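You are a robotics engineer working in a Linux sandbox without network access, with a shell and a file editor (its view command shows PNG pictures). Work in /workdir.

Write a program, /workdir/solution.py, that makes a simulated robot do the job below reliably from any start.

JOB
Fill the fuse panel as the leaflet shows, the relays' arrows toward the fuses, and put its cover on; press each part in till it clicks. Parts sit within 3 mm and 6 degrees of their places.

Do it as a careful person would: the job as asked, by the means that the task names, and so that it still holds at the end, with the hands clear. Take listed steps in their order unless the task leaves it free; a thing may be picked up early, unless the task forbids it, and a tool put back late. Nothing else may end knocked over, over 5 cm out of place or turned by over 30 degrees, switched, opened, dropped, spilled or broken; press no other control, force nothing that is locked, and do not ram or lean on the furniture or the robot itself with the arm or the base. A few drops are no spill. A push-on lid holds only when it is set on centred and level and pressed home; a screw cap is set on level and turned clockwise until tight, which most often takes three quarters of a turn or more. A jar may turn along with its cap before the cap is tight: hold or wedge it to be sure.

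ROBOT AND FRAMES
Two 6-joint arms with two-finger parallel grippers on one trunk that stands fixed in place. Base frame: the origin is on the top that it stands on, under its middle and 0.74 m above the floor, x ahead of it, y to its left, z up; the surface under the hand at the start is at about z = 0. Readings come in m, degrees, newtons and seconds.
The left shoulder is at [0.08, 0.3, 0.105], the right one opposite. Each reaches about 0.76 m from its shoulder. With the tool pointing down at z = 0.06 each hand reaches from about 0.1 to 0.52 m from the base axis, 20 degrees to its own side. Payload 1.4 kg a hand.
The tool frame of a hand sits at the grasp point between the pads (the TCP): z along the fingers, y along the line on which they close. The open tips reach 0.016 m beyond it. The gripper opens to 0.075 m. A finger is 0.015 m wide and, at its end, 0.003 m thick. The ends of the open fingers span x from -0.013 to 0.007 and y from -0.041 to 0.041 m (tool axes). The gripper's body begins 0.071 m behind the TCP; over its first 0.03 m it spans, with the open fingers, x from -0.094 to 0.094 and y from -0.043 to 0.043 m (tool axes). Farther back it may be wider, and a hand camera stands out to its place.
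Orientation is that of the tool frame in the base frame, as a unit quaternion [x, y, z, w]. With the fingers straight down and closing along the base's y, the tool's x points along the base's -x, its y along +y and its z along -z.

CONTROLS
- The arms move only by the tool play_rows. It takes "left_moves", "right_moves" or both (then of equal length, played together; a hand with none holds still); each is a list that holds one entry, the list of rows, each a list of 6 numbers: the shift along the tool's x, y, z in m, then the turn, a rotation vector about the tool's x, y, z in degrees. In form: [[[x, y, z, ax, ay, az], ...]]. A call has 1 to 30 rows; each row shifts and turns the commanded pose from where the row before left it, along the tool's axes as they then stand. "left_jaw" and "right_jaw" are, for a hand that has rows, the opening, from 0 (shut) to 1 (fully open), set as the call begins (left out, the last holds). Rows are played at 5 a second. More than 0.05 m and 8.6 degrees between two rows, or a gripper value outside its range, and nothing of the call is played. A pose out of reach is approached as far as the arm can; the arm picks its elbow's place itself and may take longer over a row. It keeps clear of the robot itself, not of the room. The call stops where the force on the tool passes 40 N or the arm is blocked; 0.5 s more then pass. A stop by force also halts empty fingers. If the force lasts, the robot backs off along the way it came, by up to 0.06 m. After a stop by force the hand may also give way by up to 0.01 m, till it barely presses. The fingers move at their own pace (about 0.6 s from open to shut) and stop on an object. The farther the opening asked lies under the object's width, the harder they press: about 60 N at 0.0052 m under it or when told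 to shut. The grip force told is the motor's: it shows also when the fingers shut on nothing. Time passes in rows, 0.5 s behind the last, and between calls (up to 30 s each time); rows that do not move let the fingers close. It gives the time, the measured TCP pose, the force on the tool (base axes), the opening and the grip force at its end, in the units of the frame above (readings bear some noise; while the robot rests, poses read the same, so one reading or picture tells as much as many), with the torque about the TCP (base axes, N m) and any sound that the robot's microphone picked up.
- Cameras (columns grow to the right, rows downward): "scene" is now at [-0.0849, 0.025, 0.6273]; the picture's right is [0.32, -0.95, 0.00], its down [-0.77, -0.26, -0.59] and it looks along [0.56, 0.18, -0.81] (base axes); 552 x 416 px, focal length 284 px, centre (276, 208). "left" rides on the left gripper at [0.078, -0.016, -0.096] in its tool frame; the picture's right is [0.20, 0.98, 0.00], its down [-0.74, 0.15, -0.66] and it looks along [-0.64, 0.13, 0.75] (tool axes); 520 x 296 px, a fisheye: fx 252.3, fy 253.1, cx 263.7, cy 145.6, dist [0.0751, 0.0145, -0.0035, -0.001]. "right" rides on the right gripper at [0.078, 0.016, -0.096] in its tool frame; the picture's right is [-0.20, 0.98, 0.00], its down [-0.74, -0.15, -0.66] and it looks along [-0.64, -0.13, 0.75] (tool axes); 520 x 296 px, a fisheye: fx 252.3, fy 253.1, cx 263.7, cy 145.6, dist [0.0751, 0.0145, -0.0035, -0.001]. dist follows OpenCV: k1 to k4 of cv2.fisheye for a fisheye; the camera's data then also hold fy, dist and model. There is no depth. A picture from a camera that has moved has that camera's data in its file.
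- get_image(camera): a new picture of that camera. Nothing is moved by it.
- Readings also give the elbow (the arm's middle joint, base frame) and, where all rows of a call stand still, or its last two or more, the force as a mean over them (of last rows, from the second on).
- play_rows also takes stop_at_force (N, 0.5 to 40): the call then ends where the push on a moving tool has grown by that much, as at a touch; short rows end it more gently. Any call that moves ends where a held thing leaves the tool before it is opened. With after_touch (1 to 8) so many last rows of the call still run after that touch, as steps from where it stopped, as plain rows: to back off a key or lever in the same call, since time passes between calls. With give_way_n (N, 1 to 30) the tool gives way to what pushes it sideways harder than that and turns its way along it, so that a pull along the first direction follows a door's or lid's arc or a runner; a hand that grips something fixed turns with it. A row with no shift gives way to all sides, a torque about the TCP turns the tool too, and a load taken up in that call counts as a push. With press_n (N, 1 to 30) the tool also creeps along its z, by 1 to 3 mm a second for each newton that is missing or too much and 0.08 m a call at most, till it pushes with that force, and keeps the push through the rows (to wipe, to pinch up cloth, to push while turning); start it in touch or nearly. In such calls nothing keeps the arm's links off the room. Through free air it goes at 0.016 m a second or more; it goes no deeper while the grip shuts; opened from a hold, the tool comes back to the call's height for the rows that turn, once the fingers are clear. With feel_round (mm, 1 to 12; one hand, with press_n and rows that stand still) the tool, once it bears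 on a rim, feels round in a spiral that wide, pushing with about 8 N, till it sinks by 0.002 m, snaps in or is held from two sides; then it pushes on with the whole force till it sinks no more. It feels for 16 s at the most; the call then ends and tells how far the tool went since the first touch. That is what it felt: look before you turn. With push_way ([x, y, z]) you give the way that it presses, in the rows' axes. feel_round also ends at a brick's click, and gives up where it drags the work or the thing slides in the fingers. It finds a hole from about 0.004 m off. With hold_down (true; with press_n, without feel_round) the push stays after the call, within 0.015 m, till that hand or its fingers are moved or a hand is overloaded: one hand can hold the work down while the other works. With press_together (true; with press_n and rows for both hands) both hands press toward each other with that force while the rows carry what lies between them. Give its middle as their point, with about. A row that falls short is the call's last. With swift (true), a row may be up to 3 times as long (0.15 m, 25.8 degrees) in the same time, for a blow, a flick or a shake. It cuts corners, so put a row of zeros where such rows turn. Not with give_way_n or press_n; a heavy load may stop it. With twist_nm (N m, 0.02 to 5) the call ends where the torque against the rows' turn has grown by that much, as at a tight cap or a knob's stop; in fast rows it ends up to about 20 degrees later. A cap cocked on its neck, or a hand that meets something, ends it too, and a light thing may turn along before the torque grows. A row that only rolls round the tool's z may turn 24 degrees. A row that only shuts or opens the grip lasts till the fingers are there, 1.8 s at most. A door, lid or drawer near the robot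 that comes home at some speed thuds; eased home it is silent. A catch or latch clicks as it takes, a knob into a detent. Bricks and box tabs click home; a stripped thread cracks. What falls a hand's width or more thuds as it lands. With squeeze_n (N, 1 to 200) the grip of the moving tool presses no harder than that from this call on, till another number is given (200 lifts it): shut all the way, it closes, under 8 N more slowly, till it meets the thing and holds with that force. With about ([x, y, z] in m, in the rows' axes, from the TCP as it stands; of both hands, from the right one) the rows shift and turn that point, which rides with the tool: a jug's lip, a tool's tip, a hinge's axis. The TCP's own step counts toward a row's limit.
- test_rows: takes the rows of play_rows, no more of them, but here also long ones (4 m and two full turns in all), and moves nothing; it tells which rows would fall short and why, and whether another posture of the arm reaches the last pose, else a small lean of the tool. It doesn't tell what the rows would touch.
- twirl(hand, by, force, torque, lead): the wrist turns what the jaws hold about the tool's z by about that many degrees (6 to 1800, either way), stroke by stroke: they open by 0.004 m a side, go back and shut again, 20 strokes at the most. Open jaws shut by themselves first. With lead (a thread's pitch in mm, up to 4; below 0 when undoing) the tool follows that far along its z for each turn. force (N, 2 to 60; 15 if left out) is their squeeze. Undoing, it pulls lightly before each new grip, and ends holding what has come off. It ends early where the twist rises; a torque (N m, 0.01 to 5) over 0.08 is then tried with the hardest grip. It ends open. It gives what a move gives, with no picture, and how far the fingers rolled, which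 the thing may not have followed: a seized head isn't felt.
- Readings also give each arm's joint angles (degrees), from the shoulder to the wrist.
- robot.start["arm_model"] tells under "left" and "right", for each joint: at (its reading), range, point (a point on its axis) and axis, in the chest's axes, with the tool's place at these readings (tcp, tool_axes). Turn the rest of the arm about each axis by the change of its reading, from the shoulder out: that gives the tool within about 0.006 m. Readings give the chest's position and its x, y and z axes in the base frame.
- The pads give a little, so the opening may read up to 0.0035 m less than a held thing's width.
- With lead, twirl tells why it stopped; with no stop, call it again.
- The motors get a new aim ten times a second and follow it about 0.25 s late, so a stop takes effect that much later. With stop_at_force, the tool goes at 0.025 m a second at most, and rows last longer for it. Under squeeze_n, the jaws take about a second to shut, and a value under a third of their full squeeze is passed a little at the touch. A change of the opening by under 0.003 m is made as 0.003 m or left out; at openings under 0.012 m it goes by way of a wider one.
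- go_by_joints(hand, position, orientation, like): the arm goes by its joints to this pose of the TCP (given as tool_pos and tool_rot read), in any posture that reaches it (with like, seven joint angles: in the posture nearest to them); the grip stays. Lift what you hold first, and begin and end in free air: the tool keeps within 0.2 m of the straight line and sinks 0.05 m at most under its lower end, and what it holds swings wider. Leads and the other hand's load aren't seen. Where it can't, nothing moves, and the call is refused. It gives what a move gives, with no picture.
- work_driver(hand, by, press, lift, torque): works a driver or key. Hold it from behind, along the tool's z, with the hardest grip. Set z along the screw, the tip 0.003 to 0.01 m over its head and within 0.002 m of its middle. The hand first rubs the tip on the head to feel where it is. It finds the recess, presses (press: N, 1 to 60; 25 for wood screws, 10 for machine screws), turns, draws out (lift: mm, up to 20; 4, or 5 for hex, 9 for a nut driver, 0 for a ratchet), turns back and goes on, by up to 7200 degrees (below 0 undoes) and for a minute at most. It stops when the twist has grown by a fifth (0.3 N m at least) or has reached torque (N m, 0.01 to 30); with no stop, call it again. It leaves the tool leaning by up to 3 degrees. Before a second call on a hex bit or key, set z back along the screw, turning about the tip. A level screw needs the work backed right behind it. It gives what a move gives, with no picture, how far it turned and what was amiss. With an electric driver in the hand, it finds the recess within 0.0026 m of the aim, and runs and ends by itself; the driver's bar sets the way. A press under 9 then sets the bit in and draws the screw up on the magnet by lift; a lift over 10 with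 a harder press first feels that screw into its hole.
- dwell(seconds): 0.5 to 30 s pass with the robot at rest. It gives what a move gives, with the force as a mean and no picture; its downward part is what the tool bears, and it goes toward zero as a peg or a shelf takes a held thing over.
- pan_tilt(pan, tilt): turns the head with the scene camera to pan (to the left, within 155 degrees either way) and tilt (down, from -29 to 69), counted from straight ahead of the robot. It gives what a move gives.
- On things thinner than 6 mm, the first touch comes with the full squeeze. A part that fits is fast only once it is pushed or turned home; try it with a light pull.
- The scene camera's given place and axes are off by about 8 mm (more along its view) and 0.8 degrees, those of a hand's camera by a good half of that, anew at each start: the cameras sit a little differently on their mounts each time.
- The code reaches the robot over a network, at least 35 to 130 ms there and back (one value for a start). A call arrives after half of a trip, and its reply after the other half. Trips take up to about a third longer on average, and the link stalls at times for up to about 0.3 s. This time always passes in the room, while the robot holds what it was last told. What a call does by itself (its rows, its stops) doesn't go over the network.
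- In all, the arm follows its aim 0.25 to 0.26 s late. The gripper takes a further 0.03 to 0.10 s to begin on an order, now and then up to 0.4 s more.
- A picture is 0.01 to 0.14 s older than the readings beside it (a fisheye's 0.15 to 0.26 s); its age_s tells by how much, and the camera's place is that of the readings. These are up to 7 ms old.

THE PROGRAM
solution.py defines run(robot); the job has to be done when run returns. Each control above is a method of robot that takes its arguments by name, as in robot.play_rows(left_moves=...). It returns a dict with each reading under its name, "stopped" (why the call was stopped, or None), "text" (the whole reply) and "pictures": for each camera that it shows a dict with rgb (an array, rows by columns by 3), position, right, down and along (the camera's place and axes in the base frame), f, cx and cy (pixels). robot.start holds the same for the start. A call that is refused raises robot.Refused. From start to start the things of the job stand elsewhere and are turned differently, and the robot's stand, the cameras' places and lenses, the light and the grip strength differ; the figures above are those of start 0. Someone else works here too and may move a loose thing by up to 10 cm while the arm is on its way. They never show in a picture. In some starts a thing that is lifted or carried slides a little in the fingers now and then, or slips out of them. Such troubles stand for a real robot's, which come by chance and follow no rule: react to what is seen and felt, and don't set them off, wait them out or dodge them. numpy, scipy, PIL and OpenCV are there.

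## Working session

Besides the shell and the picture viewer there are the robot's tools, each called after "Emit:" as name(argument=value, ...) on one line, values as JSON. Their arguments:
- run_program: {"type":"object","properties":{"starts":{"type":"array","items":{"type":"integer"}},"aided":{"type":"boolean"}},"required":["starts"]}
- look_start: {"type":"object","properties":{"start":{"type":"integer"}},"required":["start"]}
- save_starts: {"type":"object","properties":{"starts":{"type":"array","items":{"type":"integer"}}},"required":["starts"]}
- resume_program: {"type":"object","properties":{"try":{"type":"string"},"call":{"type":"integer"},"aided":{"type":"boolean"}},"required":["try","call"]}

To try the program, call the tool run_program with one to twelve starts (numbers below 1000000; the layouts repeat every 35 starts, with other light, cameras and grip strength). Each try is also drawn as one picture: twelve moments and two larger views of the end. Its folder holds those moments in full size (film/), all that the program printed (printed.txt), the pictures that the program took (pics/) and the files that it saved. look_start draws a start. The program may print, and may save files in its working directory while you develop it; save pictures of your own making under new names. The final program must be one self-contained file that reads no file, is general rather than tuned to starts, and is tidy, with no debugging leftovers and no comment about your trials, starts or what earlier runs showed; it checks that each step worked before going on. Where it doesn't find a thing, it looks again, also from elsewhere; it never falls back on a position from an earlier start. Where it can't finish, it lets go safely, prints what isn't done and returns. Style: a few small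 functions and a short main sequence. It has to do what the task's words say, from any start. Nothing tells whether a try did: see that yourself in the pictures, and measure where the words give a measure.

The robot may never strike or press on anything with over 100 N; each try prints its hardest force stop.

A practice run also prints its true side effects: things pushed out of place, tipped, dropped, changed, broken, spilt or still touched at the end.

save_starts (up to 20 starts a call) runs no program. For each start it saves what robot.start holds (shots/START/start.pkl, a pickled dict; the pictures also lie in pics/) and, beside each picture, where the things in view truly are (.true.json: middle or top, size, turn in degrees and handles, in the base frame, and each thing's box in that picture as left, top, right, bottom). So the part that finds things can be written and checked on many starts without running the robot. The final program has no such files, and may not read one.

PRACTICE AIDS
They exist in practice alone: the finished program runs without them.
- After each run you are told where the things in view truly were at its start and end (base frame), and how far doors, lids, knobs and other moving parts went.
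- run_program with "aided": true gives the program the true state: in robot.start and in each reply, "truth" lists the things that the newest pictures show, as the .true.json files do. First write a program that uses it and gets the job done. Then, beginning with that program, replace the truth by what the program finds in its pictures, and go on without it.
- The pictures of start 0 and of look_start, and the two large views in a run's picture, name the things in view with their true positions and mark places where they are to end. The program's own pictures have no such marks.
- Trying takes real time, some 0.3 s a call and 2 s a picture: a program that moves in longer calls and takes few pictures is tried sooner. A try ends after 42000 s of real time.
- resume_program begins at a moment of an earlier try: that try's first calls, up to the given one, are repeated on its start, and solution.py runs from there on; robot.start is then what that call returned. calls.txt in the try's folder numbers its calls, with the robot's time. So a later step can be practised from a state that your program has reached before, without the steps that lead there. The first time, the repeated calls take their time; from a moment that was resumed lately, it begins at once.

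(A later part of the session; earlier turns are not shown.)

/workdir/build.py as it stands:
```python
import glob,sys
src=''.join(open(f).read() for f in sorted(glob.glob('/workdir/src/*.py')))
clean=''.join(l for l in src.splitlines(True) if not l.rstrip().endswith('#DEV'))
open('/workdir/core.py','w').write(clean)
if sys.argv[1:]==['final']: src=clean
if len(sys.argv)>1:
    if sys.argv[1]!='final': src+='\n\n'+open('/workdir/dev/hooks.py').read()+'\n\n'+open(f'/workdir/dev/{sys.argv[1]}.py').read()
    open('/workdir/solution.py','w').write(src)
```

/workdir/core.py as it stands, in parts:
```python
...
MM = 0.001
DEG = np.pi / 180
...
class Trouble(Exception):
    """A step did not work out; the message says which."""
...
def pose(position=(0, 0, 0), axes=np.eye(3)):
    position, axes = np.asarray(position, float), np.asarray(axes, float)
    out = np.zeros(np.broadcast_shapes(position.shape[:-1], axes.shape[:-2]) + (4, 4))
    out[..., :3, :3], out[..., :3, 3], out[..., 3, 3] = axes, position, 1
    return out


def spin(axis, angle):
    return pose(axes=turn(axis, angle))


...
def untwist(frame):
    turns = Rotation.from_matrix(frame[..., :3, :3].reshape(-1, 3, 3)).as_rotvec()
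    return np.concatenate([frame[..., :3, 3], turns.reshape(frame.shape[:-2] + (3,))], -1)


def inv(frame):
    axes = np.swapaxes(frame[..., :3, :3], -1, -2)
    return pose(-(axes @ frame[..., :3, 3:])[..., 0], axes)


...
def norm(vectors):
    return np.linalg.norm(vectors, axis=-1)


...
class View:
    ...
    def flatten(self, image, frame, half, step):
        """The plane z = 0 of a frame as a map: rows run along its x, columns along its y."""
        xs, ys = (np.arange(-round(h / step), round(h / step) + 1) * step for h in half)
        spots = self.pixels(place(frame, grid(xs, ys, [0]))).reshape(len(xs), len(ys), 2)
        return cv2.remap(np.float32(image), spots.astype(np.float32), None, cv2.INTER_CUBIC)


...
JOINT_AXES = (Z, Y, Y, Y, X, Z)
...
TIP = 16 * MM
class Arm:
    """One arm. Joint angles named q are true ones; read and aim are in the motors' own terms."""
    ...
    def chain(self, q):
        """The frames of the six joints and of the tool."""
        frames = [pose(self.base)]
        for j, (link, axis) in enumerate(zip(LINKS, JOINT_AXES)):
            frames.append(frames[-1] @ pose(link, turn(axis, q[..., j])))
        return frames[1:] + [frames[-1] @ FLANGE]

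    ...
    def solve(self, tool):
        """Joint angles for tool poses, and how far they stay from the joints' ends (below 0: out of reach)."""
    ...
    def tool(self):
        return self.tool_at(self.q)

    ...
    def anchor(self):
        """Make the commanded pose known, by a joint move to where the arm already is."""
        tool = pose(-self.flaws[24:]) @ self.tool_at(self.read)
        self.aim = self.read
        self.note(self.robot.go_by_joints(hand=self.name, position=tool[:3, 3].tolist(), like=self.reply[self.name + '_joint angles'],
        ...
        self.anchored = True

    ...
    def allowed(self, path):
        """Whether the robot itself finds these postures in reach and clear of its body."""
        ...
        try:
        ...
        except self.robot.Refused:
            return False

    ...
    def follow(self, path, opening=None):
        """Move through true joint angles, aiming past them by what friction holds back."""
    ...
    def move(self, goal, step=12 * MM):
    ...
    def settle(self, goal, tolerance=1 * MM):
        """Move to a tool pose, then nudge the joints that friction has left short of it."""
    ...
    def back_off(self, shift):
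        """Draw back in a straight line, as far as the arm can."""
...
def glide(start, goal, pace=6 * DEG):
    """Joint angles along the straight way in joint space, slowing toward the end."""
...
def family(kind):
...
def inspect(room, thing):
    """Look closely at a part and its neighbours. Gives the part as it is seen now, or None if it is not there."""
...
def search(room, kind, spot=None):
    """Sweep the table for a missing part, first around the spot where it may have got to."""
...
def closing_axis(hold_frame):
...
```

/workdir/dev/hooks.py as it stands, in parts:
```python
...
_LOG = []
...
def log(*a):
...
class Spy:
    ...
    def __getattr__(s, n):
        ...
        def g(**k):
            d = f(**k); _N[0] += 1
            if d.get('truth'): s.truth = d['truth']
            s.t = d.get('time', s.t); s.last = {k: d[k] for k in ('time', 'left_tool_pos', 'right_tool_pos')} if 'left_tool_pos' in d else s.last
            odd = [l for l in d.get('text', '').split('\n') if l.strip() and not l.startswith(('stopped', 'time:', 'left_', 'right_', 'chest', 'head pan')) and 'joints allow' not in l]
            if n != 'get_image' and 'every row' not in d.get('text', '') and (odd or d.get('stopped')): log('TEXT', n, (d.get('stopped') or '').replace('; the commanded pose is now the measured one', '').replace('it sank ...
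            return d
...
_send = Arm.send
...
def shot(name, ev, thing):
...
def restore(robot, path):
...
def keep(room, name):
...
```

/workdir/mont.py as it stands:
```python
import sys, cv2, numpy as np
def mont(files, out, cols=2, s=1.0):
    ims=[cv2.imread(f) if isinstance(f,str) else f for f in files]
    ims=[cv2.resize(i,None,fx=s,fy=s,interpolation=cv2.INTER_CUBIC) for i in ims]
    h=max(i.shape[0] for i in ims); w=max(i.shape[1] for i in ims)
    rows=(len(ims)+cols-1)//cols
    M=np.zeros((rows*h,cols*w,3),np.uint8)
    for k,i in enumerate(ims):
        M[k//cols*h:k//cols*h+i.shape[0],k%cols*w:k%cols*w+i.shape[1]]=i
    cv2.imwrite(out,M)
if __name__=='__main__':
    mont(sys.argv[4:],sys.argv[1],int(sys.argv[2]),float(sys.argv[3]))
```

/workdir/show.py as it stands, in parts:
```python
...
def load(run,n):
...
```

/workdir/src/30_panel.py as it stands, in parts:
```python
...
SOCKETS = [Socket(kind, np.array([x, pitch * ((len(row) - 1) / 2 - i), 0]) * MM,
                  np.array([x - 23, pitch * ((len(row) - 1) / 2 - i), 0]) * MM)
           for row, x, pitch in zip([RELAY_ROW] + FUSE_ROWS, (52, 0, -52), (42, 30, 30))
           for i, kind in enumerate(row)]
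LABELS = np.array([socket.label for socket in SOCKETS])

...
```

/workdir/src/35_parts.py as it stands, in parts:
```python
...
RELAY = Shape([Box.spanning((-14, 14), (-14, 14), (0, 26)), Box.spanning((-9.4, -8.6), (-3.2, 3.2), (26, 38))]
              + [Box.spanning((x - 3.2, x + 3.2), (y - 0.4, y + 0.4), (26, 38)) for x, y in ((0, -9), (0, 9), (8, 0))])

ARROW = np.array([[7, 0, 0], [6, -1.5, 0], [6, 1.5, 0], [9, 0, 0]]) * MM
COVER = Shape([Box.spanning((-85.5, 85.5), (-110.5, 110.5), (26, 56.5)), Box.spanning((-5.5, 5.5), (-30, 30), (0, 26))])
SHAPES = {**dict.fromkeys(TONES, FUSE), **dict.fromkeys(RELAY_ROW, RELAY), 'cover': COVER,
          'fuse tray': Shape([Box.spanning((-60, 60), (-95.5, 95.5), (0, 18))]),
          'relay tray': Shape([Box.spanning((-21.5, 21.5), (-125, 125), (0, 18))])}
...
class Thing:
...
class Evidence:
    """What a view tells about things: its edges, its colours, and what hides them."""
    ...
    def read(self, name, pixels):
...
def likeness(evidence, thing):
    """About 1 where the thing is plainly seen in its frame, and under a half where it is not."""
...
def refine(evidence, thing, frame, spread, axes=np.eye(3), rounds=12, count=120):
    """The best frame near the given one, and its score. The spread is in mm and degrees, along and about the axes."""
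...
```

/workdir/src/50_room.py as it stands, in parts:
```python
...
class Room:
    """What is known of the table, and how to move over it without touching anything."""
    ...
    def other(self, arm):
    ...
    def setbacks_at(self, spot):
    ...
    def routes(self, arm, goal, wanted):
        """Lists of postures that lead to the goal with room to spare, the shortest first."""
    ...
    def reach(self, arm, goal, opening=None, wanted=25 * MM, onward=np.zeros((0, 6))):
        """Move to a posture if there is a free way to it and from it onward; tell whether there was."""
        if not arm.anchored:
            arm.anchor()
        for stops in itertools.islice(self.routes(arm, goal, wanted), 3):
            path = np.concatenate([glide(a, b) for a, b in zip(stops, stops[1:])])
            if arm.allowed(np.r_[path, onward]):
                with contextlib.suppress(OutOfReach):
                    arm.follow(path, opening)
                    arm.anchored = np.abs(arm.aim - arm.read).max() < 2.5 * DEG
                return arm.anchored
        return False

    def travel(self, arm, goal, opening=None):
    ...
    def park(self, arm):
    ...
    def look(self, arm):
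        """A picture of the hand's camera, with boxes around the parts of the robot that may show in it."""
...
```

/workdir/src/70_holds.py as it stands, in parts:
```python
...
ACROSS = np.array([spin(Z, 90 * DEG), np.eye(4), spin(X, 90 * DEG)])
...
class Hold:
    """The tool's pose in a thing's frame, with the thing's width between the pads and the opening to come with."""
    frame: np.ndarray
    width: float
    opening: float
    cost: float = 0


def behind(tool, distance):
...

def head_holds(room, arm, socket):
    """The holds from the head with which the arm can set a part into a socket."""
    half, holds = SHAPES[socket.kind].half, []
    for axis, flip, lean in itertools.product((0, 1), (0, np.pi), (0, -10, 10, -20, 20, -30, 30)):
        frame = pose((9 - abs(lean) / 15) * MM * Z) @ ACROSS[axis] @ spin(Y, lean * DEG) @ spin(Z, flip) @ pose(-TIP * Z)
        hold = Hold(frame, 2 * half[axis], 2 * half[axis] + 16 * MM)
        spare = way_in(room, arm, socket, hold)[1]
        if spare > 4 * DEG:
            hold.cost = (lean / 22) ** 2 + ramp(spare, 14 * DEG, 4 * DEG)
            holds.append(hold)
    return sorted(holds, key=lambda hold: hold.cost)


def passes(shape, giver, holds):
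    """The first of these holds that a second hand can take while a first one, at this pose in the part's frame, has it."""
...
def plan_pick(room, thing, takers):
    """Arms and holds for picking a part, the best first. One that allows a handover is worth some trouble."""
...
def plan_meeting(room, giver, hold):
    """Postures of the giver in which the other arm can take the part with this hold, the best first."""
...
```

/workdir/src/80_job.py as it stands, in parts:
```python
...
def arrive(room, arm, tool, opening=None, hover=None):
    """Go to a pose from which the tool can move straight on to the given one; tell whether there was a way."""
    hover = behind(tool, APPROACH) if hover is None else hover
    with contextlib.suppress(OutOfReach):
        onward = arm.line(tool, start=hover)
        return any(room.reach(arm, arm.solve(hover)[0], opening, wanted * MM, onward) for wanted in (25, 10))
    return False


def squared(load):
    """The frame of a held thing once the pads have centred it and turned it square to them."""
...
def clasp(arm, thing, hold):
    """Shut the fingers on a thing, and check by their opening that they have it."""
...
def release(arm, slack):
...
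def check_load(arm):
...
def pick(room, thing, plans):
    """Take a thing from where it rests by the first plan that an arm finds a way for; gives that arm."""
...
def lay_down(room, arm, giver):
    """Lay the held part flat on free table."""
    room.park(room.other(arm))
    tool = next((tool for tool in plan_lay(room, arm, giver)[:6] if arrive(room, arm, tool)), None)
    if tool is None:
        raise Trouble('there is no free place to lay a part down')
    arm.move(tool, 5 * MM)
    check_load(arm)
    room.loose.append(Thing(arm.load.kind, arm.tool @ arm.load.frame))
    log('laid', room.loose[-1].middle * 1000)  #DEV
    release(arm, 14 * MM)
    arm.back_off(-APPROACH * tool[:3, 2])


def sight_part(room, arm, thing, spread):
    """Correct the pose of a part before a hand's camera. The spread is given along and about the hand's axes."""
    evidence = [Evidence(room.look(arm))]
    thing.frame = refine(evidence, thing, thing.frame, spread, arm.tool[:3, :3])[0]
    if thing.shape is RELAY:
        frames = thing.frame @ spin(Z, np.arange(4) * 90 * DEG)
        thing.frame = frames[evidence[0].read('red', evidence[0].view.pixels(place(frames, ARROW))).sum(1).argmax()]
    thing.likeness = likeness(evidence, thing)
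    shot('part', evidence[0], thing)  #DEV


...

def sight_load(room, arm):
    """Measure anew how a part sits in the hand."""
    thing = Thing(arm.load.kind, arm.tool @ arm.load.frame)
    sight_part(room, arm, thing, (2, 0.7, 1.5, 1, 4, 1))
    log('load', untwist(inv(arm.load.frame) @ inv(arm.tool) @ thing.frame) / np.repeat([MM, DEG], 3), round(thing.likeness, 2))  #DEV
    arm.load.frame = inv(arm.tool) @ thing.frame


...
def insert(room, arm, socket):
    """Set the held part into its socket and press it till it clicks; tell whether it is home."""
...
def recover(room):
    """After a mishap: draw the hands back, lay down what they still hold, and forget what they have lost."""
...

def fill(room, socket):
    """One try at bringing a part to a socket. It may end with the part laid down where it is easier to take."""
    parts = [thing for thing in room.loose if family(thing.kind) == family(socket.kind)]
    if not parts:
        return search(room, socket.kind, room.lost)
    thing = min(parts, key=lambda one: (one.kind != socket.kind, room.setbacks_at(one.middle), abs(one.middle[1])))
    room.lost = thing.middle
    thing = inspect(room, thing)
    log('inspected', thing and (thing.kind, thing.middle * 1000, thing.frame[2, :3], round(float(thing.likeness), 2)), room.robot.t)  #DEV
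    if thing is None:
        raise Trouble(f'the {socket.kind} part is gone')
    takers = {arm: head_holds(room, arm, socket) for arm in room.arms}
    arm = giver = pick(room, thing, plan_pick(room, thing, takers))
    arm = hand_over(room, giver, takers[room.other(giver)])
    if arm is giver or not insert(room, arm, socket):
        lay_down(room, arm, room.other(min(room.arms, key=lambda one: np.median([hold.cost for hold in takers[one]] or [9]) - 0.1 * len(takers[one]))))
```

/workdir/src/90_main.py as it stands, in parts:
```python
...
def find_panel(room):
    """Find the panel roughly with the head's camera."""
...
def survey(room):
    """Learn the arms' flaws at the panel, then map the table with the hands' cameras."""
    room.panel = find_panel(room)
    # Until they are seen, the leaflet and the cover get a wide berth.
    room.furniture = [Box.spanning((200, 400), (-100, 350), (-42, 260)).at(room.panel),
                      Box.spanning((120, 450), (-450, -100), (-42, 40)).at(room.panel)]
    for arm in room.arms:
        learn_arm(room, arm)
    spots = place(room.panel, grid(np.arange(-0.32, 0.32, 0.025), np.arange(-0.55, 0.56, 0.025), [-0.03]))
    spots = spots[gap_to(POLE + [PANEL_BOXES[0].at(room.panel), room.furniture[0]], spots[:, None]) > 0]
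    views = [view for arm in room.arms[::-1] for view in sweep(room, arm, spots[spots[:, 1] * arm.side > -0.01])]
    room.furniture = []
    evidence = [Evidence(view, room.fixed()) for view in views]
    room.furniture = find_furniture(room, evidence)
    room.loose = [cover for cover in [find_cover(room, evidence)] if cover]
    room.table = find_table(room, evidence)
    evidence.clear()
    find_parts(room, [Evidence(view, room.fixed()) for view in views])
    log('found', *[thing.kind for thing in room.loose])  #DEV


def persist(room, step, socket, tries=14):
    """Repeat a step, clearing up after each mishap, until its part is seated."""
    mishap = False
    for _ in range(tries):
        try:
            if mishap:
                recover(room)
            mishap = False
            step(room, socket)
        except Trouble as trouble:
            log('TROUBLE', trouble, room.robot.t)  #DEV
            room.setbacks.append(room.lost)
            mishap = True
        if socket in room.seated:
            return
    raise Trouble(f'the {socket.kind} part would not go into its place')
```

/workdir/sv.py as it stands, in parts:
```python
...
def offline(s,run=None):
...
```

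View /workdir/v/a.png

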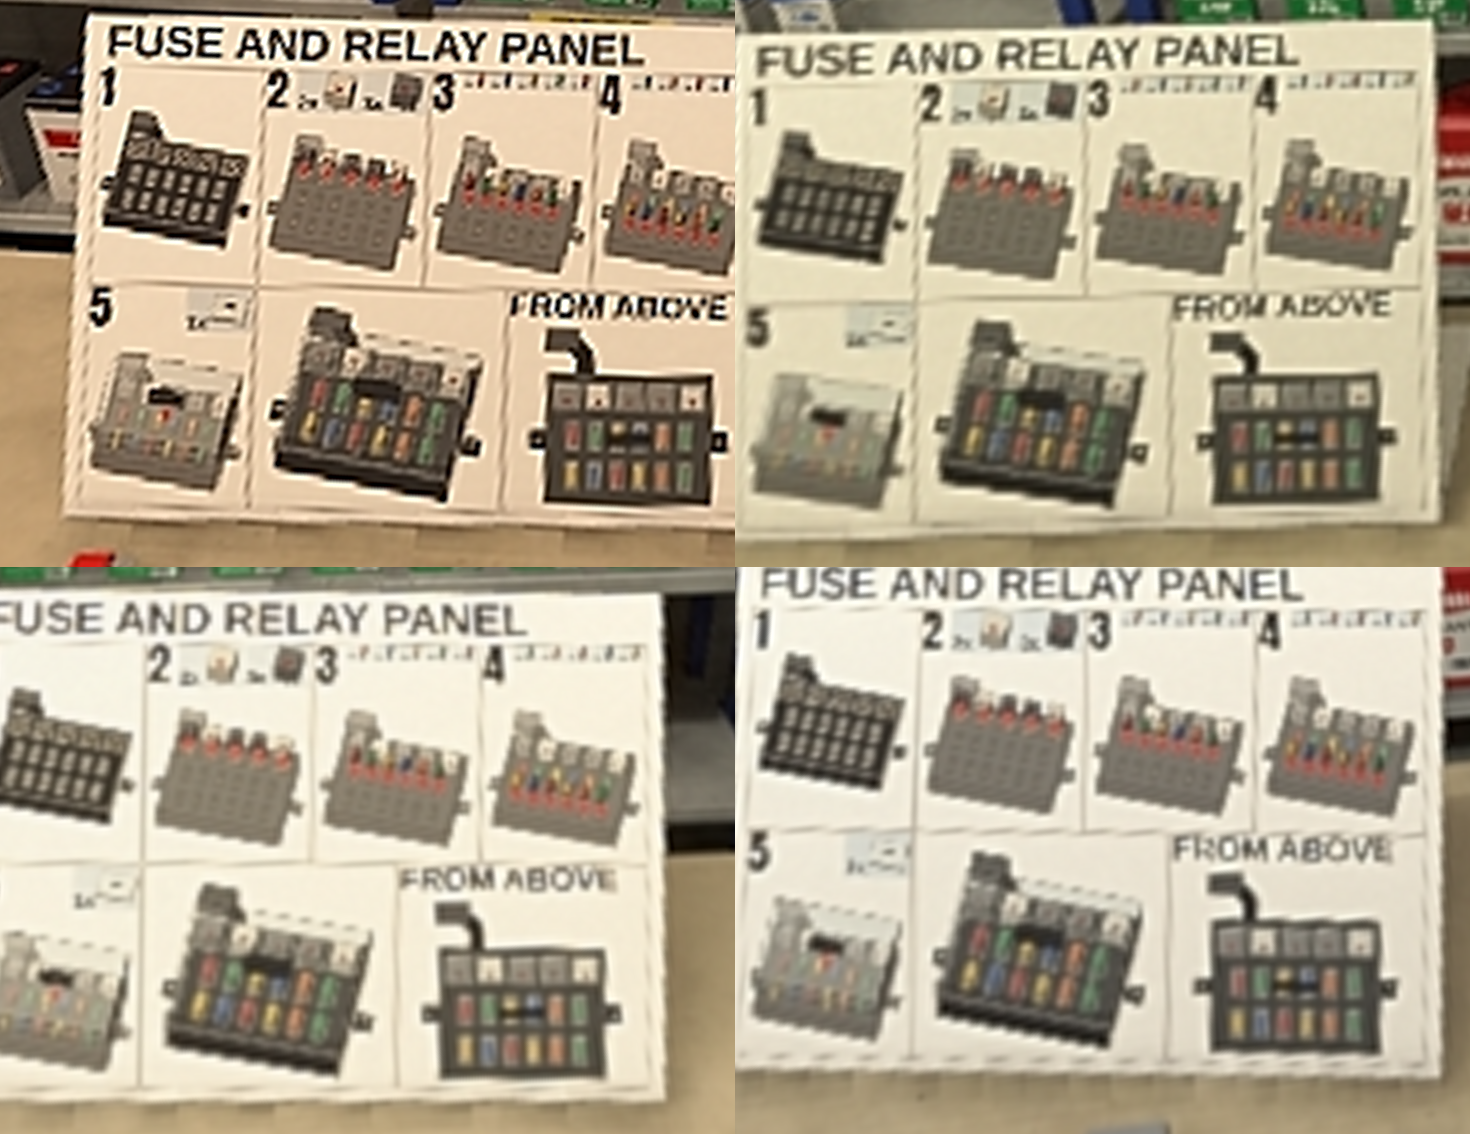

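```bash
cd /workdir; python3 - <<'E'
import re
def sub(f,a,b,n=1):
    s=open(f).read(); assert s.count(a)>=1,(f,a); open(f,'w').write(s.replace(a,b) if n==0 else s.replace(a,b,n))
sub('src/50_room.py',"""        if not arm.anchored:
            arm.anchor()
        for stops in itertools.islice(self.routes(arm, goal, wanted), 3):
            path = np.concatenate([glide(a, b) for a, b in zip(stops, stops[1:])])
            if arm.allowed(np.r_[path, onward]):
                with contextlib.suppress(OutOfReach):
                    arm.follow(path, opening)
                    arm.anchored = np.abs(arm.aim - arm.read).max() < 2.5 * DEG
                return arm.anchored
        return False
""","""        for stops in itertools.islice(self.routes(arm, goal, wanted), 3):
            arm.anchor()
            path = np.concatenate([glide(a, b) for a, b in zip(stops, stops[1:])])
            if arm.allowed(np.r_[path, onward]):
                with contextlib.suppress(OutOfReach):
                    arm.follow(path, opening)
                return np.abs(arm.q - goal).max() < 3 * DEG
        return False
""")
sub('src/80_job.py',"""        return any(room.reach(arm, arm.solve(hover)[0], opening, wanted * MM, onward) for wanted in (25, 10))
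    return False""","""        if any(room.reach(arm, arm.solve(hover)[0], opening, wanted * MM, onward) for wanted in (25, 10)):
            arm.anchor()
            return True
    return False""")
sub('src/35_parts.py',"""ARROW = np.array([[7, 0, 0], [6, -1.5, 0], [6, 1.5, 0], [9, 0, 0]]) * MM
""","""ARROW = np.array([[6, 0, 0], [4.5, -1.5, 0], [4.5, 1.5, 0], [8, 0, 0]]) * MM
""")
sub('src/70_holds.py',"""    cost: float = 0
""","""    cost: float = 0
    socket: Socket = None
""")
sub('src/70_holds.py','''def head_holds(room, arm, socket):
    """The holds from the head with which the arm can set a part into a socket."""
    half, holds = SHAPES[socket.kind].half, []
    for axis, flip, lean in itertools.product((0, 1), (0, np.pi), (0, -10, 10, -20, 20, -30, 30)):
        frame = pose((9 - abs(lean) / 15) * MM * Z) @ ACROSS[axis] @ spin(Y, lean * DEG) @ spin(Z, flip) @ pose(-TIP * Z)
        hold = Hold(frame, 2 * half[axis], 2 * half[axis] + 16 * MM)
''','''def head_holds(room, arm, row, kind):
    """The holds from the head with which the arm can set a part into an open socket of a row, the best first."""
    half, holds = SHAPES[kind].half, []
    sockets = [socket for socket in row if socket.kind == kind and socket not in room.seated]
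    for socket, axis, flip, lean in itertools.product(sockets, (0, 1), (0, np.pi), (0, -10, 10, -20, 20, -30, 30)):
        frame = pose((9 - abs(lean) / 15) * MM * Z) @ ACROSS[axis] @ spin(Y, lean * DEG) @ spin(Z, flip) @ pose(-TIP * Z)
        hold = Hold(frame, 2 * half[axis], 2 * half[axis] + 16 * MM, socket=socket)
''')
s=open('src/80_job.py').read()
a=s.index('def sight_part'); b=s.index('def sight_load')
s=s[:a]+'''def read_head(evidence, thing):
    """Turn a relay's frame to its arrow, and tell its kind by whether its print is lighter or darker than its head."""
    view, frames = evidence.view, thing.frame @ spin(Z, np.arange(4) * 90 * DEG)
    heads = np.log(5 + np.array([view.flatten(view.rgb, frame, (11 * MM, 11 * MM), 0.5 * MM) for frame in frames]).clip(0))
    redness = (heads[..., 0] - heads[..., 1])[:, 29:38, 18:27].mean((1, 2))
    log('head', redness - np.median(redness)) if redness.max() - np.median(redness) < 0.25 else 0  #DEV
    if redness.max() - np.median(redness) < 0.1:
        return False
    thing.frame, bands = frames[redness.argmax()], heads[redness.argmax(), :, 4:-4, 1].mean(1)
    contrast = bands[8:15].mean() - (bands[:3].mean() + bands[20:23].mean()) / 2
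    log('print', contrast, thing.kind)  #DEV
    thing.kind = 'grey' if contrast > 0 else 'white'
    return True


def sight_part(room, arm, thing, spread):
    """Correct the pose of a part before a hand's camera. The spread is given along and about the hand's axes."""
    evidence = Evidence(room.look(arm))
    thing.frame = refine([evidence], thing, thing.frame, spread, arm.tool[:3, :3])[0]
    thing.likeness = likeness([evidence], thing)
    shot('part', evidence, thing)  #DEV
    return evidence


def hand_over(room, giver, row):
    """Let the other hand take the held part by its head. Gives the socket that it can be set into then, or None."""
    taker = room.other(giver)
    holds = head_holds(room, taker, row, giver.load.kind)
    for _ in range(4):
        hold = passes(giver.load.shape, inv(squared(giver.load)), holds)
        room.park(taker)
        if hold is None or not any(room.reach(giver, q) for q in plan_meeting(room, giver, hold)[:4]):
            return None
        check_load(giver)
        thing = Thing(giver.load.kind, giver.tool @ giver.load.frame)
        if not arrive(room, taker, thing.frame @ hold.frame, hold.opening):
            continue
        before = thing.frame  #DEV
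        evidence = sight_part(room, taker, thing, (3, 3, 3, 6, 6, 4))
        if thing.shape is RELAY and not read_head(evidence, thing):
            continue
        log('offered', untwist(inv(before) @ thing.frame) / np.repeat([MM, DEG], 3), round(thing.likeness, 2), 'lean', int(np.arccos(hold.frame[2, 2].clip(-1, 1)) / DEG), thing.middle * 1000)  #DEV
        if thing.kind != giver.load.kind:
            holds = head_holds(room, taker, row, thing.kind)
        giver.load = Thing(thing.kind, inv(giver.tool) @ thing.frame)
        at_hand = [one for one in holds if norm(untwist(inv(taker.tool) @ thing.frame @ one.frame)[3:]) < 40 * DEG]
        hold = passes(thing.shape, inv(squared(giver.load)), at_hand)
        if hold:
            break
    else:
        return None
    taker.settle(behind(thing.frame @ hold.frame, 15 * MM))
    sight_part(room, taker, thing, (1.5, 1.5, 1.5, 2, 2, 2))
    taker.move(thing.frame @ hold.frame, 4 * MM)
    clasp(taker, thing, hold)
    release(giver, 16 * MM)
    giver.back_off(-0.05 * giver.tool[:3, 2])
    room.park(giver)
    return hold.socket


'''+s[b:]
a=s.index('def fill(')
s=s[:a]+'''def fill(room, row):
    """One try at bringing a part to a socket of a row. It may end with the part laid down where it is easier to take."""
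    kinds = [socket.kind for socket in row if socket not in room.seated]
    parts = [thing for thing in room.loose if family(thing.kind) in map(family, kinds)]
    if not parts:
        return search(room, kinds[0], room.lost)
    thing = min(parts, key=lambda one: room.setbacks_at(one.middle) + norm(one.middle - room.lost))
    room.lost = thing.middle
    thing = inspect(room, thing)
    log('inspected', thing and (thing.kind, thing.middle * 1000, thing.frame[2, :3], round(float(thing.likeness), 2)), room.robot.t)  #DEV
    if thing is None:
        raise Trouble('a part is not where it was')
    thing.kind = thing.kind if thing.kind in kinds else kinds[0]
    takers = {arm: head_holds(room, arm, row, thing.kind) for arm in room.arms}
    giver = pick(room, thing, plan_pick(room, thing, takers))
    socket = hand_over(room, giver, row)
    arm = room.other(giver) if socket else giver
    if not (socket and insert(room, arm, socket)):
        setter = max(room.arms, key=lambda one: sum(np.exp(-hold.cost) for hold in head_holds(room, one, row, arm.load.kind)))
        lay_down(room, arm, room.other(setter))
'''
s=s.replace("    log('laid', room.loose[-1].middle * 1000)  #DEV\n","    room.lost = room.loose[-1].middle\n    log('laid', room.loose[-1].middle * 1000)  #DEV\n")
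open('src/80_job.py','w').write(s)
s=open('src/90_main.py').read()
a=s.index('def persist')
s=s[:a]+'''def persist(room, step, row, tries=20):
    """Repeat a step, clearing up after each mishap, until all places of a row are filled."""
    mishap, left = False, tries
    while not all(socket in room.seated for socket in row):
        if not left:
            raise Trouble('a part would not go into its place')
        count = len(room.seated)
        try:
            if mishap:
                recover(room)
            mishap = False
            step(room, row)
        except Trouble as trouble:
            log('TROUBLE', trouble, room.robot.t)  #DEV
            room.setbacks.append(room.lost)
            mishap = True
        left = tries if len(room.seated) > count else left - 1
        if len(room.seated) > count: progress(room)  #DEV
'''
s=s.replace("    room.panel = find_panel(room)\n","    room.panel = find_panel(room)\n    room.lost = room.panel[:3, 3]\n")
open('src/90_main.py','w').write(s)
sub('src/30_panel.py',"LABELS = np","ROWS = [SOCKETS[:5], SOCKETS[5:11], SOCKETS[11:]]\nLABELS = np")
E
cat > dev/d1.py <<'E'
import json as _json
CFG = _json.load(open('/workdir/dev/cfg.json')); DATA = []
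class Enough(Exception): pass
def progress(room):
    keep(room, f'k{len(room.seated)}'); log('=== seated', len(room.seated), 'cpu', int(_time.process_time())); CFG['n'] -= 1
    if CFG['n'] <= 0: raise Enough()
def _logsend(a, aims, *r, **k):
    _send(a, aims, *r, **k); DATA.append((a.name, a.read, a.aim, a.reply[a.name + '_wrist_force'], a.reply[a.name + '_torque']))
    if np.abs(a.aim - a.read).max() > 2.5 * DEG and not getattr(a, 'pushing', 0): log('LEAN', a.name, len(aims), (a.aim - a.read) / DEG, a.read / DEG)
Arm.send = _logsend
def begin(robot):
    import glob
    start = robot.start
    if start['time'] == 0:
        room = Room(robot); survey(room); keep(room, 'k'); return room
    t0 = start['time']; c = [(abs(float(f.split('/')[-1].split('_')[0]) - t0) + 1000 * abs(float(f.split('_')[-2]) - start['left_tool_pos'][0]) + 1000 * abs(float(f.split('_')[-1]) - start['right_tool_pos'][0]), f) for f in glob.glob('/workdir/states/*')]
    assert min(c)[0] < 3, min(c)
    room = restore(robot, min(c)[1])
    if room.lost is None: room.lost = room.panel[:3, 3]
    return room
def run(robot):
    robot = Spy(robot); room = begin(robot)
    try:
        for i in CFG.get('rows', (0, 1, 2)): persist(room, fill, ROWS[i], CFG.get('tries', 14))
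        if CFG.get('cover'): log('=== cover'); persist(room, cover_up, [LID], CFG.get('tries', 14))
    except Trouble as t: log('GAVE UP', t)
    except Enough: pass
    finally: _pk.dump(DATA, open('data.pk', 'wb'))
    log('END', len(room.seated), robot.t, 'cpu', int(_time.process_time()))
E
echo '{"n":4,"tries":4,"rows":[1]}' > dev/cfg.json; python3 build.py d1
cat > lg.sh <<'E'
#!/bin/bash
# short log of a run
d=$(ls -d runs/$1* | tail -1); shift
grep -v -e ' load ' -e 'labels' -e ' kept ' "$@" $d/log.txt | cut -c1-170
E
chmod +x lg.sh
```

```text
(no output)
```

Emit:
resume_program(try="027_start3", call=658)

```text
start 3: the program ran to its end; ended at 2234 s after 500 calls; force stops 0; side effects: none; picture: runs/029_start3/film.png
truly, at the start (base frame, m): fifty amp fuse middle [0.477, 0.153, 0.005], turned 30.0 degrees; thirty amp fuse middle [0.545, 0.377, 0.005], turned -72.0 degrees; twenty amp fuse middle [0.427, 0.284, 0.005], turned -90.0 degrees; sixty amp fuse middle [0.47, 0.373, 0.005], turned 84.0 degrees; forty amp fuse middle [0.234, 0.184, 0.005], turned -134.0 degrees; thirty amp fuse middle [0.367, 0.133, 0.005], turned -170.0 degrees; sixty amp fuse middle [0.184, -0.088, 0.005], turned -21.0 degrees; fifty amp fuse middle [0.391, 0.455, 0.005], turned 164.0 degrees; twenty amp fuse middle [0.455, 0.21, 0.005], turned 88.0 degrees; forty amp fuse middle [0.202, 0.021, 0.005], turned -86.0 degrees; thirty amp fuse middle [0.115, 0.018, 0.005], turned -164.0 degrees; grey relay middle [0.159, -0.207, 0.014], turned -145.0 degrees; white relay middle [0.117, -0.045, 0.014], turned 45.0 degrees; grey relay middle [0.395, -0.384, 0.014], turned -80.0 degrees; grey relay middle [0.439, -0.142, 0.014], turned 155.0 degrees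; white relay middle [0.299, -0.462, 0.014], turned -13.0 degrees
truly, at the end (base frame, m): fifty amp fuse middle [0.477, 0.153, 0.005], turned 30.0 degrees; thirty amp fuse middle [0.545, 0.377, 0.005], turned -72.0 degrees; twenty amp fuse middle [0.427, 0.284, 0.005], turned -90.0 degrees; sixty amp fuse middle [0.47, 0.373, 0.005], turned 84.0 degrees; forty amp fuse middle [0.234, 0.184, 0.005], turned -134.0 degrees; thirty amp fuse middle [0.331, 0.045, 0.039], turned -90.0 degrees; sixty amp fuse middle [0.331, -0.015, 0.039], turned 90.0 degrees; fifty amp fuse middle [0.391, 0.455, 0.005], turned 164.0 degrees; twenty amp fuse middle [0.455, 0.21, 0.005], turned 88.0 degrees; forty amp fuse middle [0.331, -0.045, 0.039], turned 90.0 degrees; thirty amp fuse middle [0.331, -0.075, 0.039], turned 90.0 degrees; grey relay middle [0.382, -0.084, 0.042], turned -89.0 degrees; white relay middle [0.382, -0.042, 0.042], turned -90.0 degrees; grey relay middle [0.383, 0.0, 0.042], turned -92.0 degrees; grey relay middle [0.383, 0.084, 0.042], turned -90.0 degrees; white relay middle [0.383, 0.042, 0.041], turned -89.0 degrees
```

```bash
cd /workdir; ./lg.sh 029
```

```text
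[9] inspected green [124.3 17.4 4.5] [-1.0 0.0 0.0] 1.27 1338.7
[11] TEXT test_rows  left hand would fall short: 23 (row 22: the arm would meet the robot's body; short by 0.01 m and 0.0 degrees; no clear posture reaches the last pose 
[13] TEXT test_rows  left hand would fall short: 24 (row 22: the arm would meet the robot's body; short by 0.004 m and 0.0 degrees; no clear posture reaches the last pose
[15] TEXT test_rows  left hand would fall short: 24 (row 22: the arm would meet the robot's body; short by 0.004 m and 0.0 degrees; no clear posture reaches the last pose
[17] TEXT test_rows  left hand would fall short: 23 (row 22: the arm would meet the robot's body; short by 0.01 m and 0.0 degrees; no clear posture reaches the last pose 
[19] TEXT test_rows  left hand would fall short: 25 (row 23: the arm would meet the robot's body; short by 0.004 m and 0.0 degrees; no clear posture reaches the last pose
[21] TEXT test_rows  left hand would fall short: 24 (row 22: the arm would meet the robot's body; short by 0.004 m and 0.0 degrees; no clear posture reaches the last pose
[26] TEXT test_rows  right hand would fall short: 30 (row 28: the arm would meet the robot's body; short by 0.009 m and 0.0 degrees; no clear posture reaches the last pos
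[28] TEXT test_rows  right hand would fall short: 30 (row 28: the arm would meet the robot's body; short by 0.01 m and 0.0 degrees; no clear posture reaches the last pose
[30] TEXT test_rows  right hand would fall short: 30 (row 28: the arm would meet the robot's body; short by 0.009 m and 0.0 degrees; no clear posture reaches the last pos
[32] TEXT test_rows  right hand would fall short: 30 (row 28: the arm would meet the robot's body; short by 0.011 m and 0.0 degrees; no clear posture reaches the last pos
[34] TEXT test_rows  right hand would fall short: 30 (row 28: the arm would meet the robot's body; short by 0.01 m and 0.0 degrees; no clear posture reaches the last pose
[36] TEXT test_rows  right hand would fall short: 30 (row 28: the arm would meet the robot's body; short by 0.011 m and 0.0 degrees; no clear posture reaches the last pos
[38] TEXT test_rows  left hand would fall short: 30 (row 28: the arm would meet the robot's body; short by 0.004 m and 0.0 degrees; no clear posture reaches the last pose
[40] TEXT test_rows  left hand would fall short: 30 (row 28: the arm would meet the robot's body; short by 0.004 m and 0.0 degrees; no clear posture reaches the last pose
[42] TEXT test_rows  left hand would fall short: 30 (row 28: the arm would meet the robot's body; short by 0.004 m and 0.0 degrees; no clear posture reaches the last pose
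[44] TEXT test_rows  left hand would fall short: 30 (row 28: the arm would meet the robot's body; short by 0.004 m and 0.0 degrees; no clear posture reaches the last pose
[46] TEXT test_rows  left hand would fall short: 30 (row 29: the arm would meet the robot's body; short by 0.013 m and 0.0 degrees; no clear posture reaches the last pose
[48] TEXT test_rows  left hand would fall short: 30 (row 29: the arm would meet the robot's body; short by 0.012 m and 0.0 degrees; no clear posture reaches the last pose
[54] pre green left 1 tilt 15 open 45.2 q 0.99
[60] down [0.7 -2.4 -0.2]
[70] offered [-3.0 -0.2 -5.8 -3.1 1.6 0.2] 1.15 lean 10 [128.3 97.2 63.0]
[95] offset [1.6 2.0 -0.8] at [-0.1 0.6 -16.0 -0.1 0.1 -0.1]
[96] TEXT play_rows row 8 (right hand): sank the right went: [-0.0019, -0.0028, -0.0077]
[97] pressed False [3.8 1.3 -8.5 -0.7 -3.0 0.7] 1484.7
[99] again False [2.5 3.9 -5.5 0.9 -4.6 0.0] 1487.8
[109] offset [0.9 0.9 -0.8] at [0.1 1.9 -14.0 -0.2 -0.1 -0.1]
[110] TEXT play_rows row 8 (right hand): sank the right went: [0.0006, 0.0007, -0.0052] heard: snap
[111] pressed True [-1.4 2.2 -3.1 0.6 0.2 0.4] 1510.5
[113] === seated 6 cpu 29
[121] inspected orange [204.7 26.1 4.5] [-1.0 0.0 0.0] 1.17 1534.1
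[126] pre orange left 1 tilt 0 open 45.2 q 1.19
[132] down [0.8 -0.9 0.8]
[142] offered [-1.4 -1.4 -2.6 0.6 1.6 0.6] 1.22 lean 10 [295.8 114.5 108.6]
[167] offset [1.5 0.9 -0.5] at [0.9 0.9 -13.5 -0.1 0.3 0.1]
[168] TEXT play_rows  the right went: [-0.0012, -0.0006, -0.0025]
[169] pressed False [1.7 3.1 -5.3 1.7 -1.6 -0.5] 1616.3
[171] again False [0.7 4.9 -2.8 3.5 -3.5 -0.5] 1619.3
[180] offset [1.5 1.1 0.1] at [0.9 1.5 -12.6 -0.2 0.2 -0.1]
[181] TEXT play_rows row 8 (right hand): sank the right went: [-0.0006, -0.0003, -0.0078] heard: snap
[182] pressed True [0.5 2.5 -1.0 0.6 -0.6 -0.5] 1633.2
[184] === seated 7 cpu 38
[188] inspected blue [178.1 -84.0 4.5] [-1.0 0.0 0.0] 1.22 1642.5
[197] pre blue left 1 tilt 0 open 45.2 q 1.08
[203] down [-0.2 -0.6 -1.9]
[214] offered [-0.9 -0.2 -3.2 -4.0 2.3 -0.5] 1.15 lean 10 [312.5 51.6 106.8]
[236] offset [0.6 1.2 -0.8] at [0.4 2.0 -13.4 -0.5 -0.0 -0.0]
[237] TEXT play_rows  the right went: [0.0007, 0.0009, -0.0035]
[238] pressed False [1.1 0.0 -3.1 -1.8 0.4 0.2] 1741.4
[239] TEXT play_rows  heard: snap
[240] again True [-0.1 2.2 -0.8 -0.2 -1.9 -0.1] 1744.5
[242] === seated 8 cpu 50
[257] inspected green [374.9 134.3 3.5] [-1.0 0.0 0.0] 0.98 1768.7
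[262] pre green left 2 tilt 14 open 41.3 q 1.13
[267] down [1.5 -1.0 -1.6]
[274] laid [175.3 -103.7 6.7]
[285] inspected green [166.6 -101.7 4.5] [-1.0 0.0 0.0] 1.2 1822.0
[290] pre green right 1 tilt 0 open 45.2 q 1.14
[294] down [0.2 2.6 1.0]
[305] offered [1.0 2.0 -1.2 -1.0 1.6 -1.5] 1.12 lean 10 [196.7 86.6 97.7]
[324] laid [89.3 -94.3 24.0]
[333] inspected green [82.3 -97.5 4.5] [-1.0 0.0 0.0] 1.24 1911.2
[339] pre green right 1 tilt 0 open 45.2 q 1.13
[343] down [-0.9 1.4 -0.7]
[355] offered [-1.2 0.7 -1.3 -2.0 -0.1 -1.8] 1.15 lean 10 [215.6 -0.0 75.9]
[380] offset [0.7 -2.0 -0.5] at [0.3 1.4 -14.5 -0.3 0.1 -0.1]
[381] TEXT play_rows  the left went: [-0.0014, 0.0001, 0.0002]
[382] pressed False [0.2 3.2 -12.1 2.6 1.7 -0.1] 2006.2
[390] offset [1.7 -2.0 0.1] at [-1.6 0.5 -13.3 -0.1 -0.3 0.1]
[391] TEXT play_rows  the left went: [0.0, -0.0013, -0.0046]
[392] pressed False [1.0 3.1 0.4 1.7 -1.5 -2.0] 2033.0
[394] again False [-1.4 1.8 0.7 3.7 -0.2 -1.6] 2036.1
[403] offset [0.9 -1.1 0.0] at [-0.3 2.9 -14.1 0.1 -0.3 0.1]
[404] TEXT play_rows row 8 (left hand): sank the left went: [0.0007, 0.0006, -0.0067]
[405] pressed False [0.5 2.2 -4.2 3.6 -1.0 -1.1] 2060.1
[407] again False [-1.3 1.3 -2.7 5.3 0.7 -1.5] 2063.2
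[417] offset [2.3 -1.5 -0.2] at [-0.7 -2.0 -16.3 -0.0 -0.2 -0.0]
[418] TEXT play_rows  the left went: [-0.0013, 0.0003, 0.0]
[419] pressed False [-3.2 -1.3 -11.3 2.5 1.2 -0.3] 2092.3
[425] laid [177.6 -112.9 21.5]
[439] inspected green [178.8 -109.5 9.5] [-1.0 -0.1 -0.1] 1.07 2128.2
[444] pre green right 1 tilt 8 open 45.2 q 1.08
[447] down [-1.2 -1.0 1.3]
[458] offered [5.5 1.6 1.9 1.7 -4.9 2.6] 1.16 lean 10 [242.1 12.3 99.2]
[483] offset [1.0 -1.5 -0.1] at [-0.4 0.6 -15.5 -0.2 -0.2 -0.2]
[484] TEXT play_rows row 8 (left hand): sank the left went: [0.0004, -0.0006, -0.0062]
[485] pressed False [0.3 1.4 0.5 1.4 -1.6 -0.6] 2207.7
[487] again False [-1.7 0.4 1.8 2.8 -0.1 -0.7] 2210.8
[494] offset [-0.5 -0.3 -2.1] at [-0.9 -0.9 -14.7 -0.1 0.0 -0.0]
[495] TEXT play_rows row 8 (left hand): sank the left went: [0.0014, 0.0001, -0.0084]
[496] pressed False [0.5 -0.9 -5.3 1.3 0.0 -0.8] 2227.2
[497] TEXT play_rows  heard: snap
[498] again True [-1.5 -2.1 0.2 2.8 1.3 -0.9] 2230.2
[500] === seated 9 cpu 88
[500] END 9 2233.5 cpu 88
```

```bash
cd /workdir; ls runs | tail -2; cat > t26.py <<'E'
from sv import *
np.set_printoptions(precision=2)
room=offline(3,'023'); D=pickle.load(open('runs/029_start3/data.pk','rb'))
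for arm in room.arms:
    L,T=[],[]
    for n,read,aim,F,M in D:
        if n!=arm.name: continue
        fr=arm.chain(read); tcp=fr[-1][:3,3]
        tau=[(np.cross(tcp-fr[j][:3,3],F)+M)@(fr[j][:3,:3]@ax) for j,ax in enumerate(JOINT_AXES)]
        L.append(aim-read); T.append(tau)
    L,T=np.array(L),np.array(T); print(arm.name,len(L))
    for j in range(6):
        k,b=np.polyfit(L[:,j],T[:,j],1); print(j,'K %.1f b %.2f res %.3f sd %.3f'%(k,b,(T[:,j]-k*L[:,j]-b).std(),T[:,j].std()), 'lean pct',np.percentile(L[:,j]/DEG,[5,25,50,75,95]))
E
python3 t26.py; grep -n -e ' load ' runs/029_start3/log.txt | sed -n 1,40p | cut -d: -f2 | cut -c1-60 | paste - - | head -20
```

```text
028_start3
029_start3
left 133
0 K -27.8 b -0.01 res 0.286 sd 0.324 lean pct [-0.44 -0.24  0.16  0.3   0.5 ]
1 K -11.1 b 0.05 res 0.626 sd 0.655 lean pct [-1.35 -1.02 -0.48  0.9   1.26]
2 K -63.8 b -0.05 res 0.613 sd 1.115 lean pct [-1.19 -0.85  0.07  0.76  0.97]
3 K 13.6 b 0.07 res 0.681 sd 0.715 lean pct [-1.45 -0.88 -0.49  0.62  1.16]
4 K -5.6 b -0.01 res 0.163 sd 0.177 lean pct [-0.99 -0.68 -0.44  0.66  0.92]
5 K -1.2 b 0.00 res 0.101 sd 0.102 lean pct [-1.12 -0.61  0.31  0.65  0.95]
right 99
0 K -31.1 b 0.08 res 0.315 sd 0.359 lean pct [-0.45 -0.35 -0.23  0.25  0.42]
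1 K -11.3 b 0.04 res 0.595 sd 0.620 lean pct [-1.27 -0.99  0.1   0.76  1.06]
2 K -71.3 b -0.05 res 0.525 sd 1.132 lean pct [-1.17 -0.92 -0.29  0.69  0.94]
3 K 13.2 b 0.16 res 0.688 sd 0.714 lean pct [-1.5  -0.83 -0.52  0.46  1.12]
4 K -1.3 b 0.02 res 0.170 sd 0.171 lean pct [-0.91 -0.57  0.31  0.62  1.08]
5 K -2.1 b 0.02 res 0.100 sd 0.104 lean pct [-1.09 -0.64 -0.08  0.68  1.03]
[82] load [-1.6 -0.3 -1.3 6.6 0.2 -0.1] 1.05	[87] load [0.1 1.4 -0.7 -1.8 0.3 0.2] 1.12
[101] load [0.0 -0.7 -0.2 0.9 0.3 0.4] 1.1	[154] load [-1.4 -0.5 -0.6 0.3 0.7 -0.3] 1.11
[159] load [-0.3 1.4 -0.7 -0.4 0.3 -0.1] 1.18	[173] load [0.2 -0.9 0.5 -1.6 -0.4 -0.3] 1.16
[227] load [-1.7 -2.8 -0.5 -1.3 0.4 -0.3] 1.11	[232] load [0.1 2.4 0.0 2.8 -0.2 0.3] 1.04
[319] load [0.1 -0.3 -1.1 -1.6 0.2 0.1] 1.08	[368] load [-0.4 -1.4 -0.2 -1.0 -0.1 0.2] 1.02
[373] load [-0.4 0.0 0.0 -0.2 -0.1 -0.5] 1.02	[384] load [-0.1 0.1 0.0 -0.7 -0.6 -0.7] 1.07
[396] load [-0.0 -0.0 -0.3 -1.7 0.3 0.0] 1.05	[409] load [0.1 0.3 -0.4 -1.4 -0.4 0.0] 1.02
[472] load [-0.6 -0.6 -0.8 -1.5 -0.3 0.1] 1.03	[477] load [-0.3 0.0 -0.2 -3.6 0.2 0.0] 1.06
[489] load [-0.2 0.2 -0.4 2.5 -0.5 -0.3] 1.08	
```

```bash
cd /workdir; python3 - <<'E'
def sub(f,a,b,n=1):
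    s=open(f).read(); assert s.count(a)>=1,(f,a); open(f,'w').write(s.replace(a,b) if n==0 else s.replace(a,b,n))
sub('dev/hooks.py',"            if n != 'get_image' and","            if n == 'test_rows' and odd and 'every row' not in d['text']: s.refused = getattr(s, '_n', 0); log('refused') if _LOG[-1:] != ['r'] else 0; _LOG.append('r'); return d\n            if n == 'play_rows': _LOG.append('p')\n            if n != 'get_image' and")
sub('dev/hooks.py',"s.refused = getattr(s, '_n', 0); ","")
sub('dev/d1.py',"def run(robot):","""_insert = insert
def insert(room, arm, socket):
    keep(room, f'i{len(room.seated)}'); log('insert', arm.name, SOCKETS.index(socket), 'axis', closing_axis(inv(arm.load.frame)))
    if CFG.get('stop_at_insert'): raise Enough()
    return _insert(room, arm, socket)
def run(robot):""")
E
echo '{"n":4,"tries":4,"rows":[1],"stop_at_insert":1}' > dev/cfg.json; python3 build.py d1; tail -1 runs/029_start3/calls.txt
```

```text
1158 2233.5 s play_rows
```

Emit:
resume_program(try="029_start3", call=1158)

```text
start 3: the program ran to its end; ended at 2290 s after 40 calls; force stops 0; side effects: fp fuse1 is still touched; picture: runs/030_start3/film.png
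truly, at the start (base frame, m): fifty amp fuse middle [0.477, 0.153, 0.005], turned 30.0 degrees; thirty amp fuse middle [0.545, 0.377, 0.005], turned -72.0 degrees; twenty amp fuse middle [0.427, 0.284, 0.005], turned -90.0 degrees; sixty amp fuse middle [0.47, 0.373, 0.005], turned 84.0 degrees; forty amp fuse middle [0.234, 0.184, 0.005], turned -134.0 degrees; thirty amp fuse middle [0.367, 0.133, 0.005], turned -170.0 degrees; sixty amp fuse middle [0.184, -0.088, 0.005], turned -21.0 degrees; fifty amp fuse middle [0.391, 0.455, 0.005], turned 164.0 degrees; twenty amp fuse middle [0.455, 0.21, 0.005], turned 88.0 degrees; forty amp fuse middle [0.202, 0.021, 0.005], turned -86.0 degrees; thirty amp fuse middle [0.115, 0.018, 0.005], turned -164.0 degrees; grey relay middle [0.159, -0.207, 0.014], turned -145.0 degrees; white relay middle [0.117, -0.045, 0.014], turned 45.0 degrees; grey relay middle [0.395, -0.384, 0.014], turned -80.0 degrees; grey relay middle [0.439, -0.142, 0.014], turned 155.0 degrees; white relay middle [0.299, -0.462, 0.014], turned -13.0 degrees
truly, at the end (base frame, m): fifty amp fuse middle [0.26, 0.079, 0.09], turned 85.0 degrees; thirty amp fuse middle [0.545, 0.377, 0.005], turned -72.0 degrees; twenty amp fuse middle [0.427, 0.284, 0.005], turned -90.0 degrees; sixty amp fuse middle [0.47, 0.373, 0.005], turned 84.0 degrees; forty amp fuse middle [0.234, 0.184, 0.005], turned -134.0 degrees; thirty amp fuse middle [0.331, 0.045, 0.039], turned -90.0 degrees; twenty amp fuse middle [0.183, 0.41, 0.005], turned 25.0 degrees; sixty amp fuse middle [0.331, -0.015, 0.039], turned 90.0 degrees; fifty amp fuse middle [0.391, 0.455, 0.005], turned 164.0 degrees; twenty amp fuse middle [0.455, 0.21, 0.005], turned 88.0 degrees;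 forty amp fuse middle [0.331, -0.045, 0.039], turned 90.0 degrees; thirty amp fuse middle [0.331, -0.075, 0.039], turned 90.0 degrees; grey relay middle [0.382, -0.084, 0.042], turned -89.0 degrees; white relay middle [0.382, -0.042, 0.042], turned -90.0 degrees; grey relay middle [0.383, 0.0, 0.042], turned -92.0 degrees; grey relay middle [0.383, 0.084, 0.042], turned -90.0 degrees
```

```bash
cd /workdir; ./lg.sh 030; tail -1 runs/030_start3/calls.txt; rm -f v/a.png; python3 mont.py v/a.png 5 0.8 runs/029_start3/s0{070,082,087,101,154,227,232,373,384,477}*.jpg
```

```text
[10] inspected red [473.1 149.6 4.7] [-1.0 -0.0 0.0] 1.0 2243.3
[15] pre red left 1 tilt 15 open 45.2 q 1.02
[18] down [0.8 1.5 -1.8]
[28] offered [0.7 0.3 -3.5 0.0 -0.8 0.3] 1.07 lean 19 [257.0 77.4 95.4]
[40] insert right 5 axis 0
[40] END 9 2290.1 cpu 8
1198 2290.1 s play_rows
```

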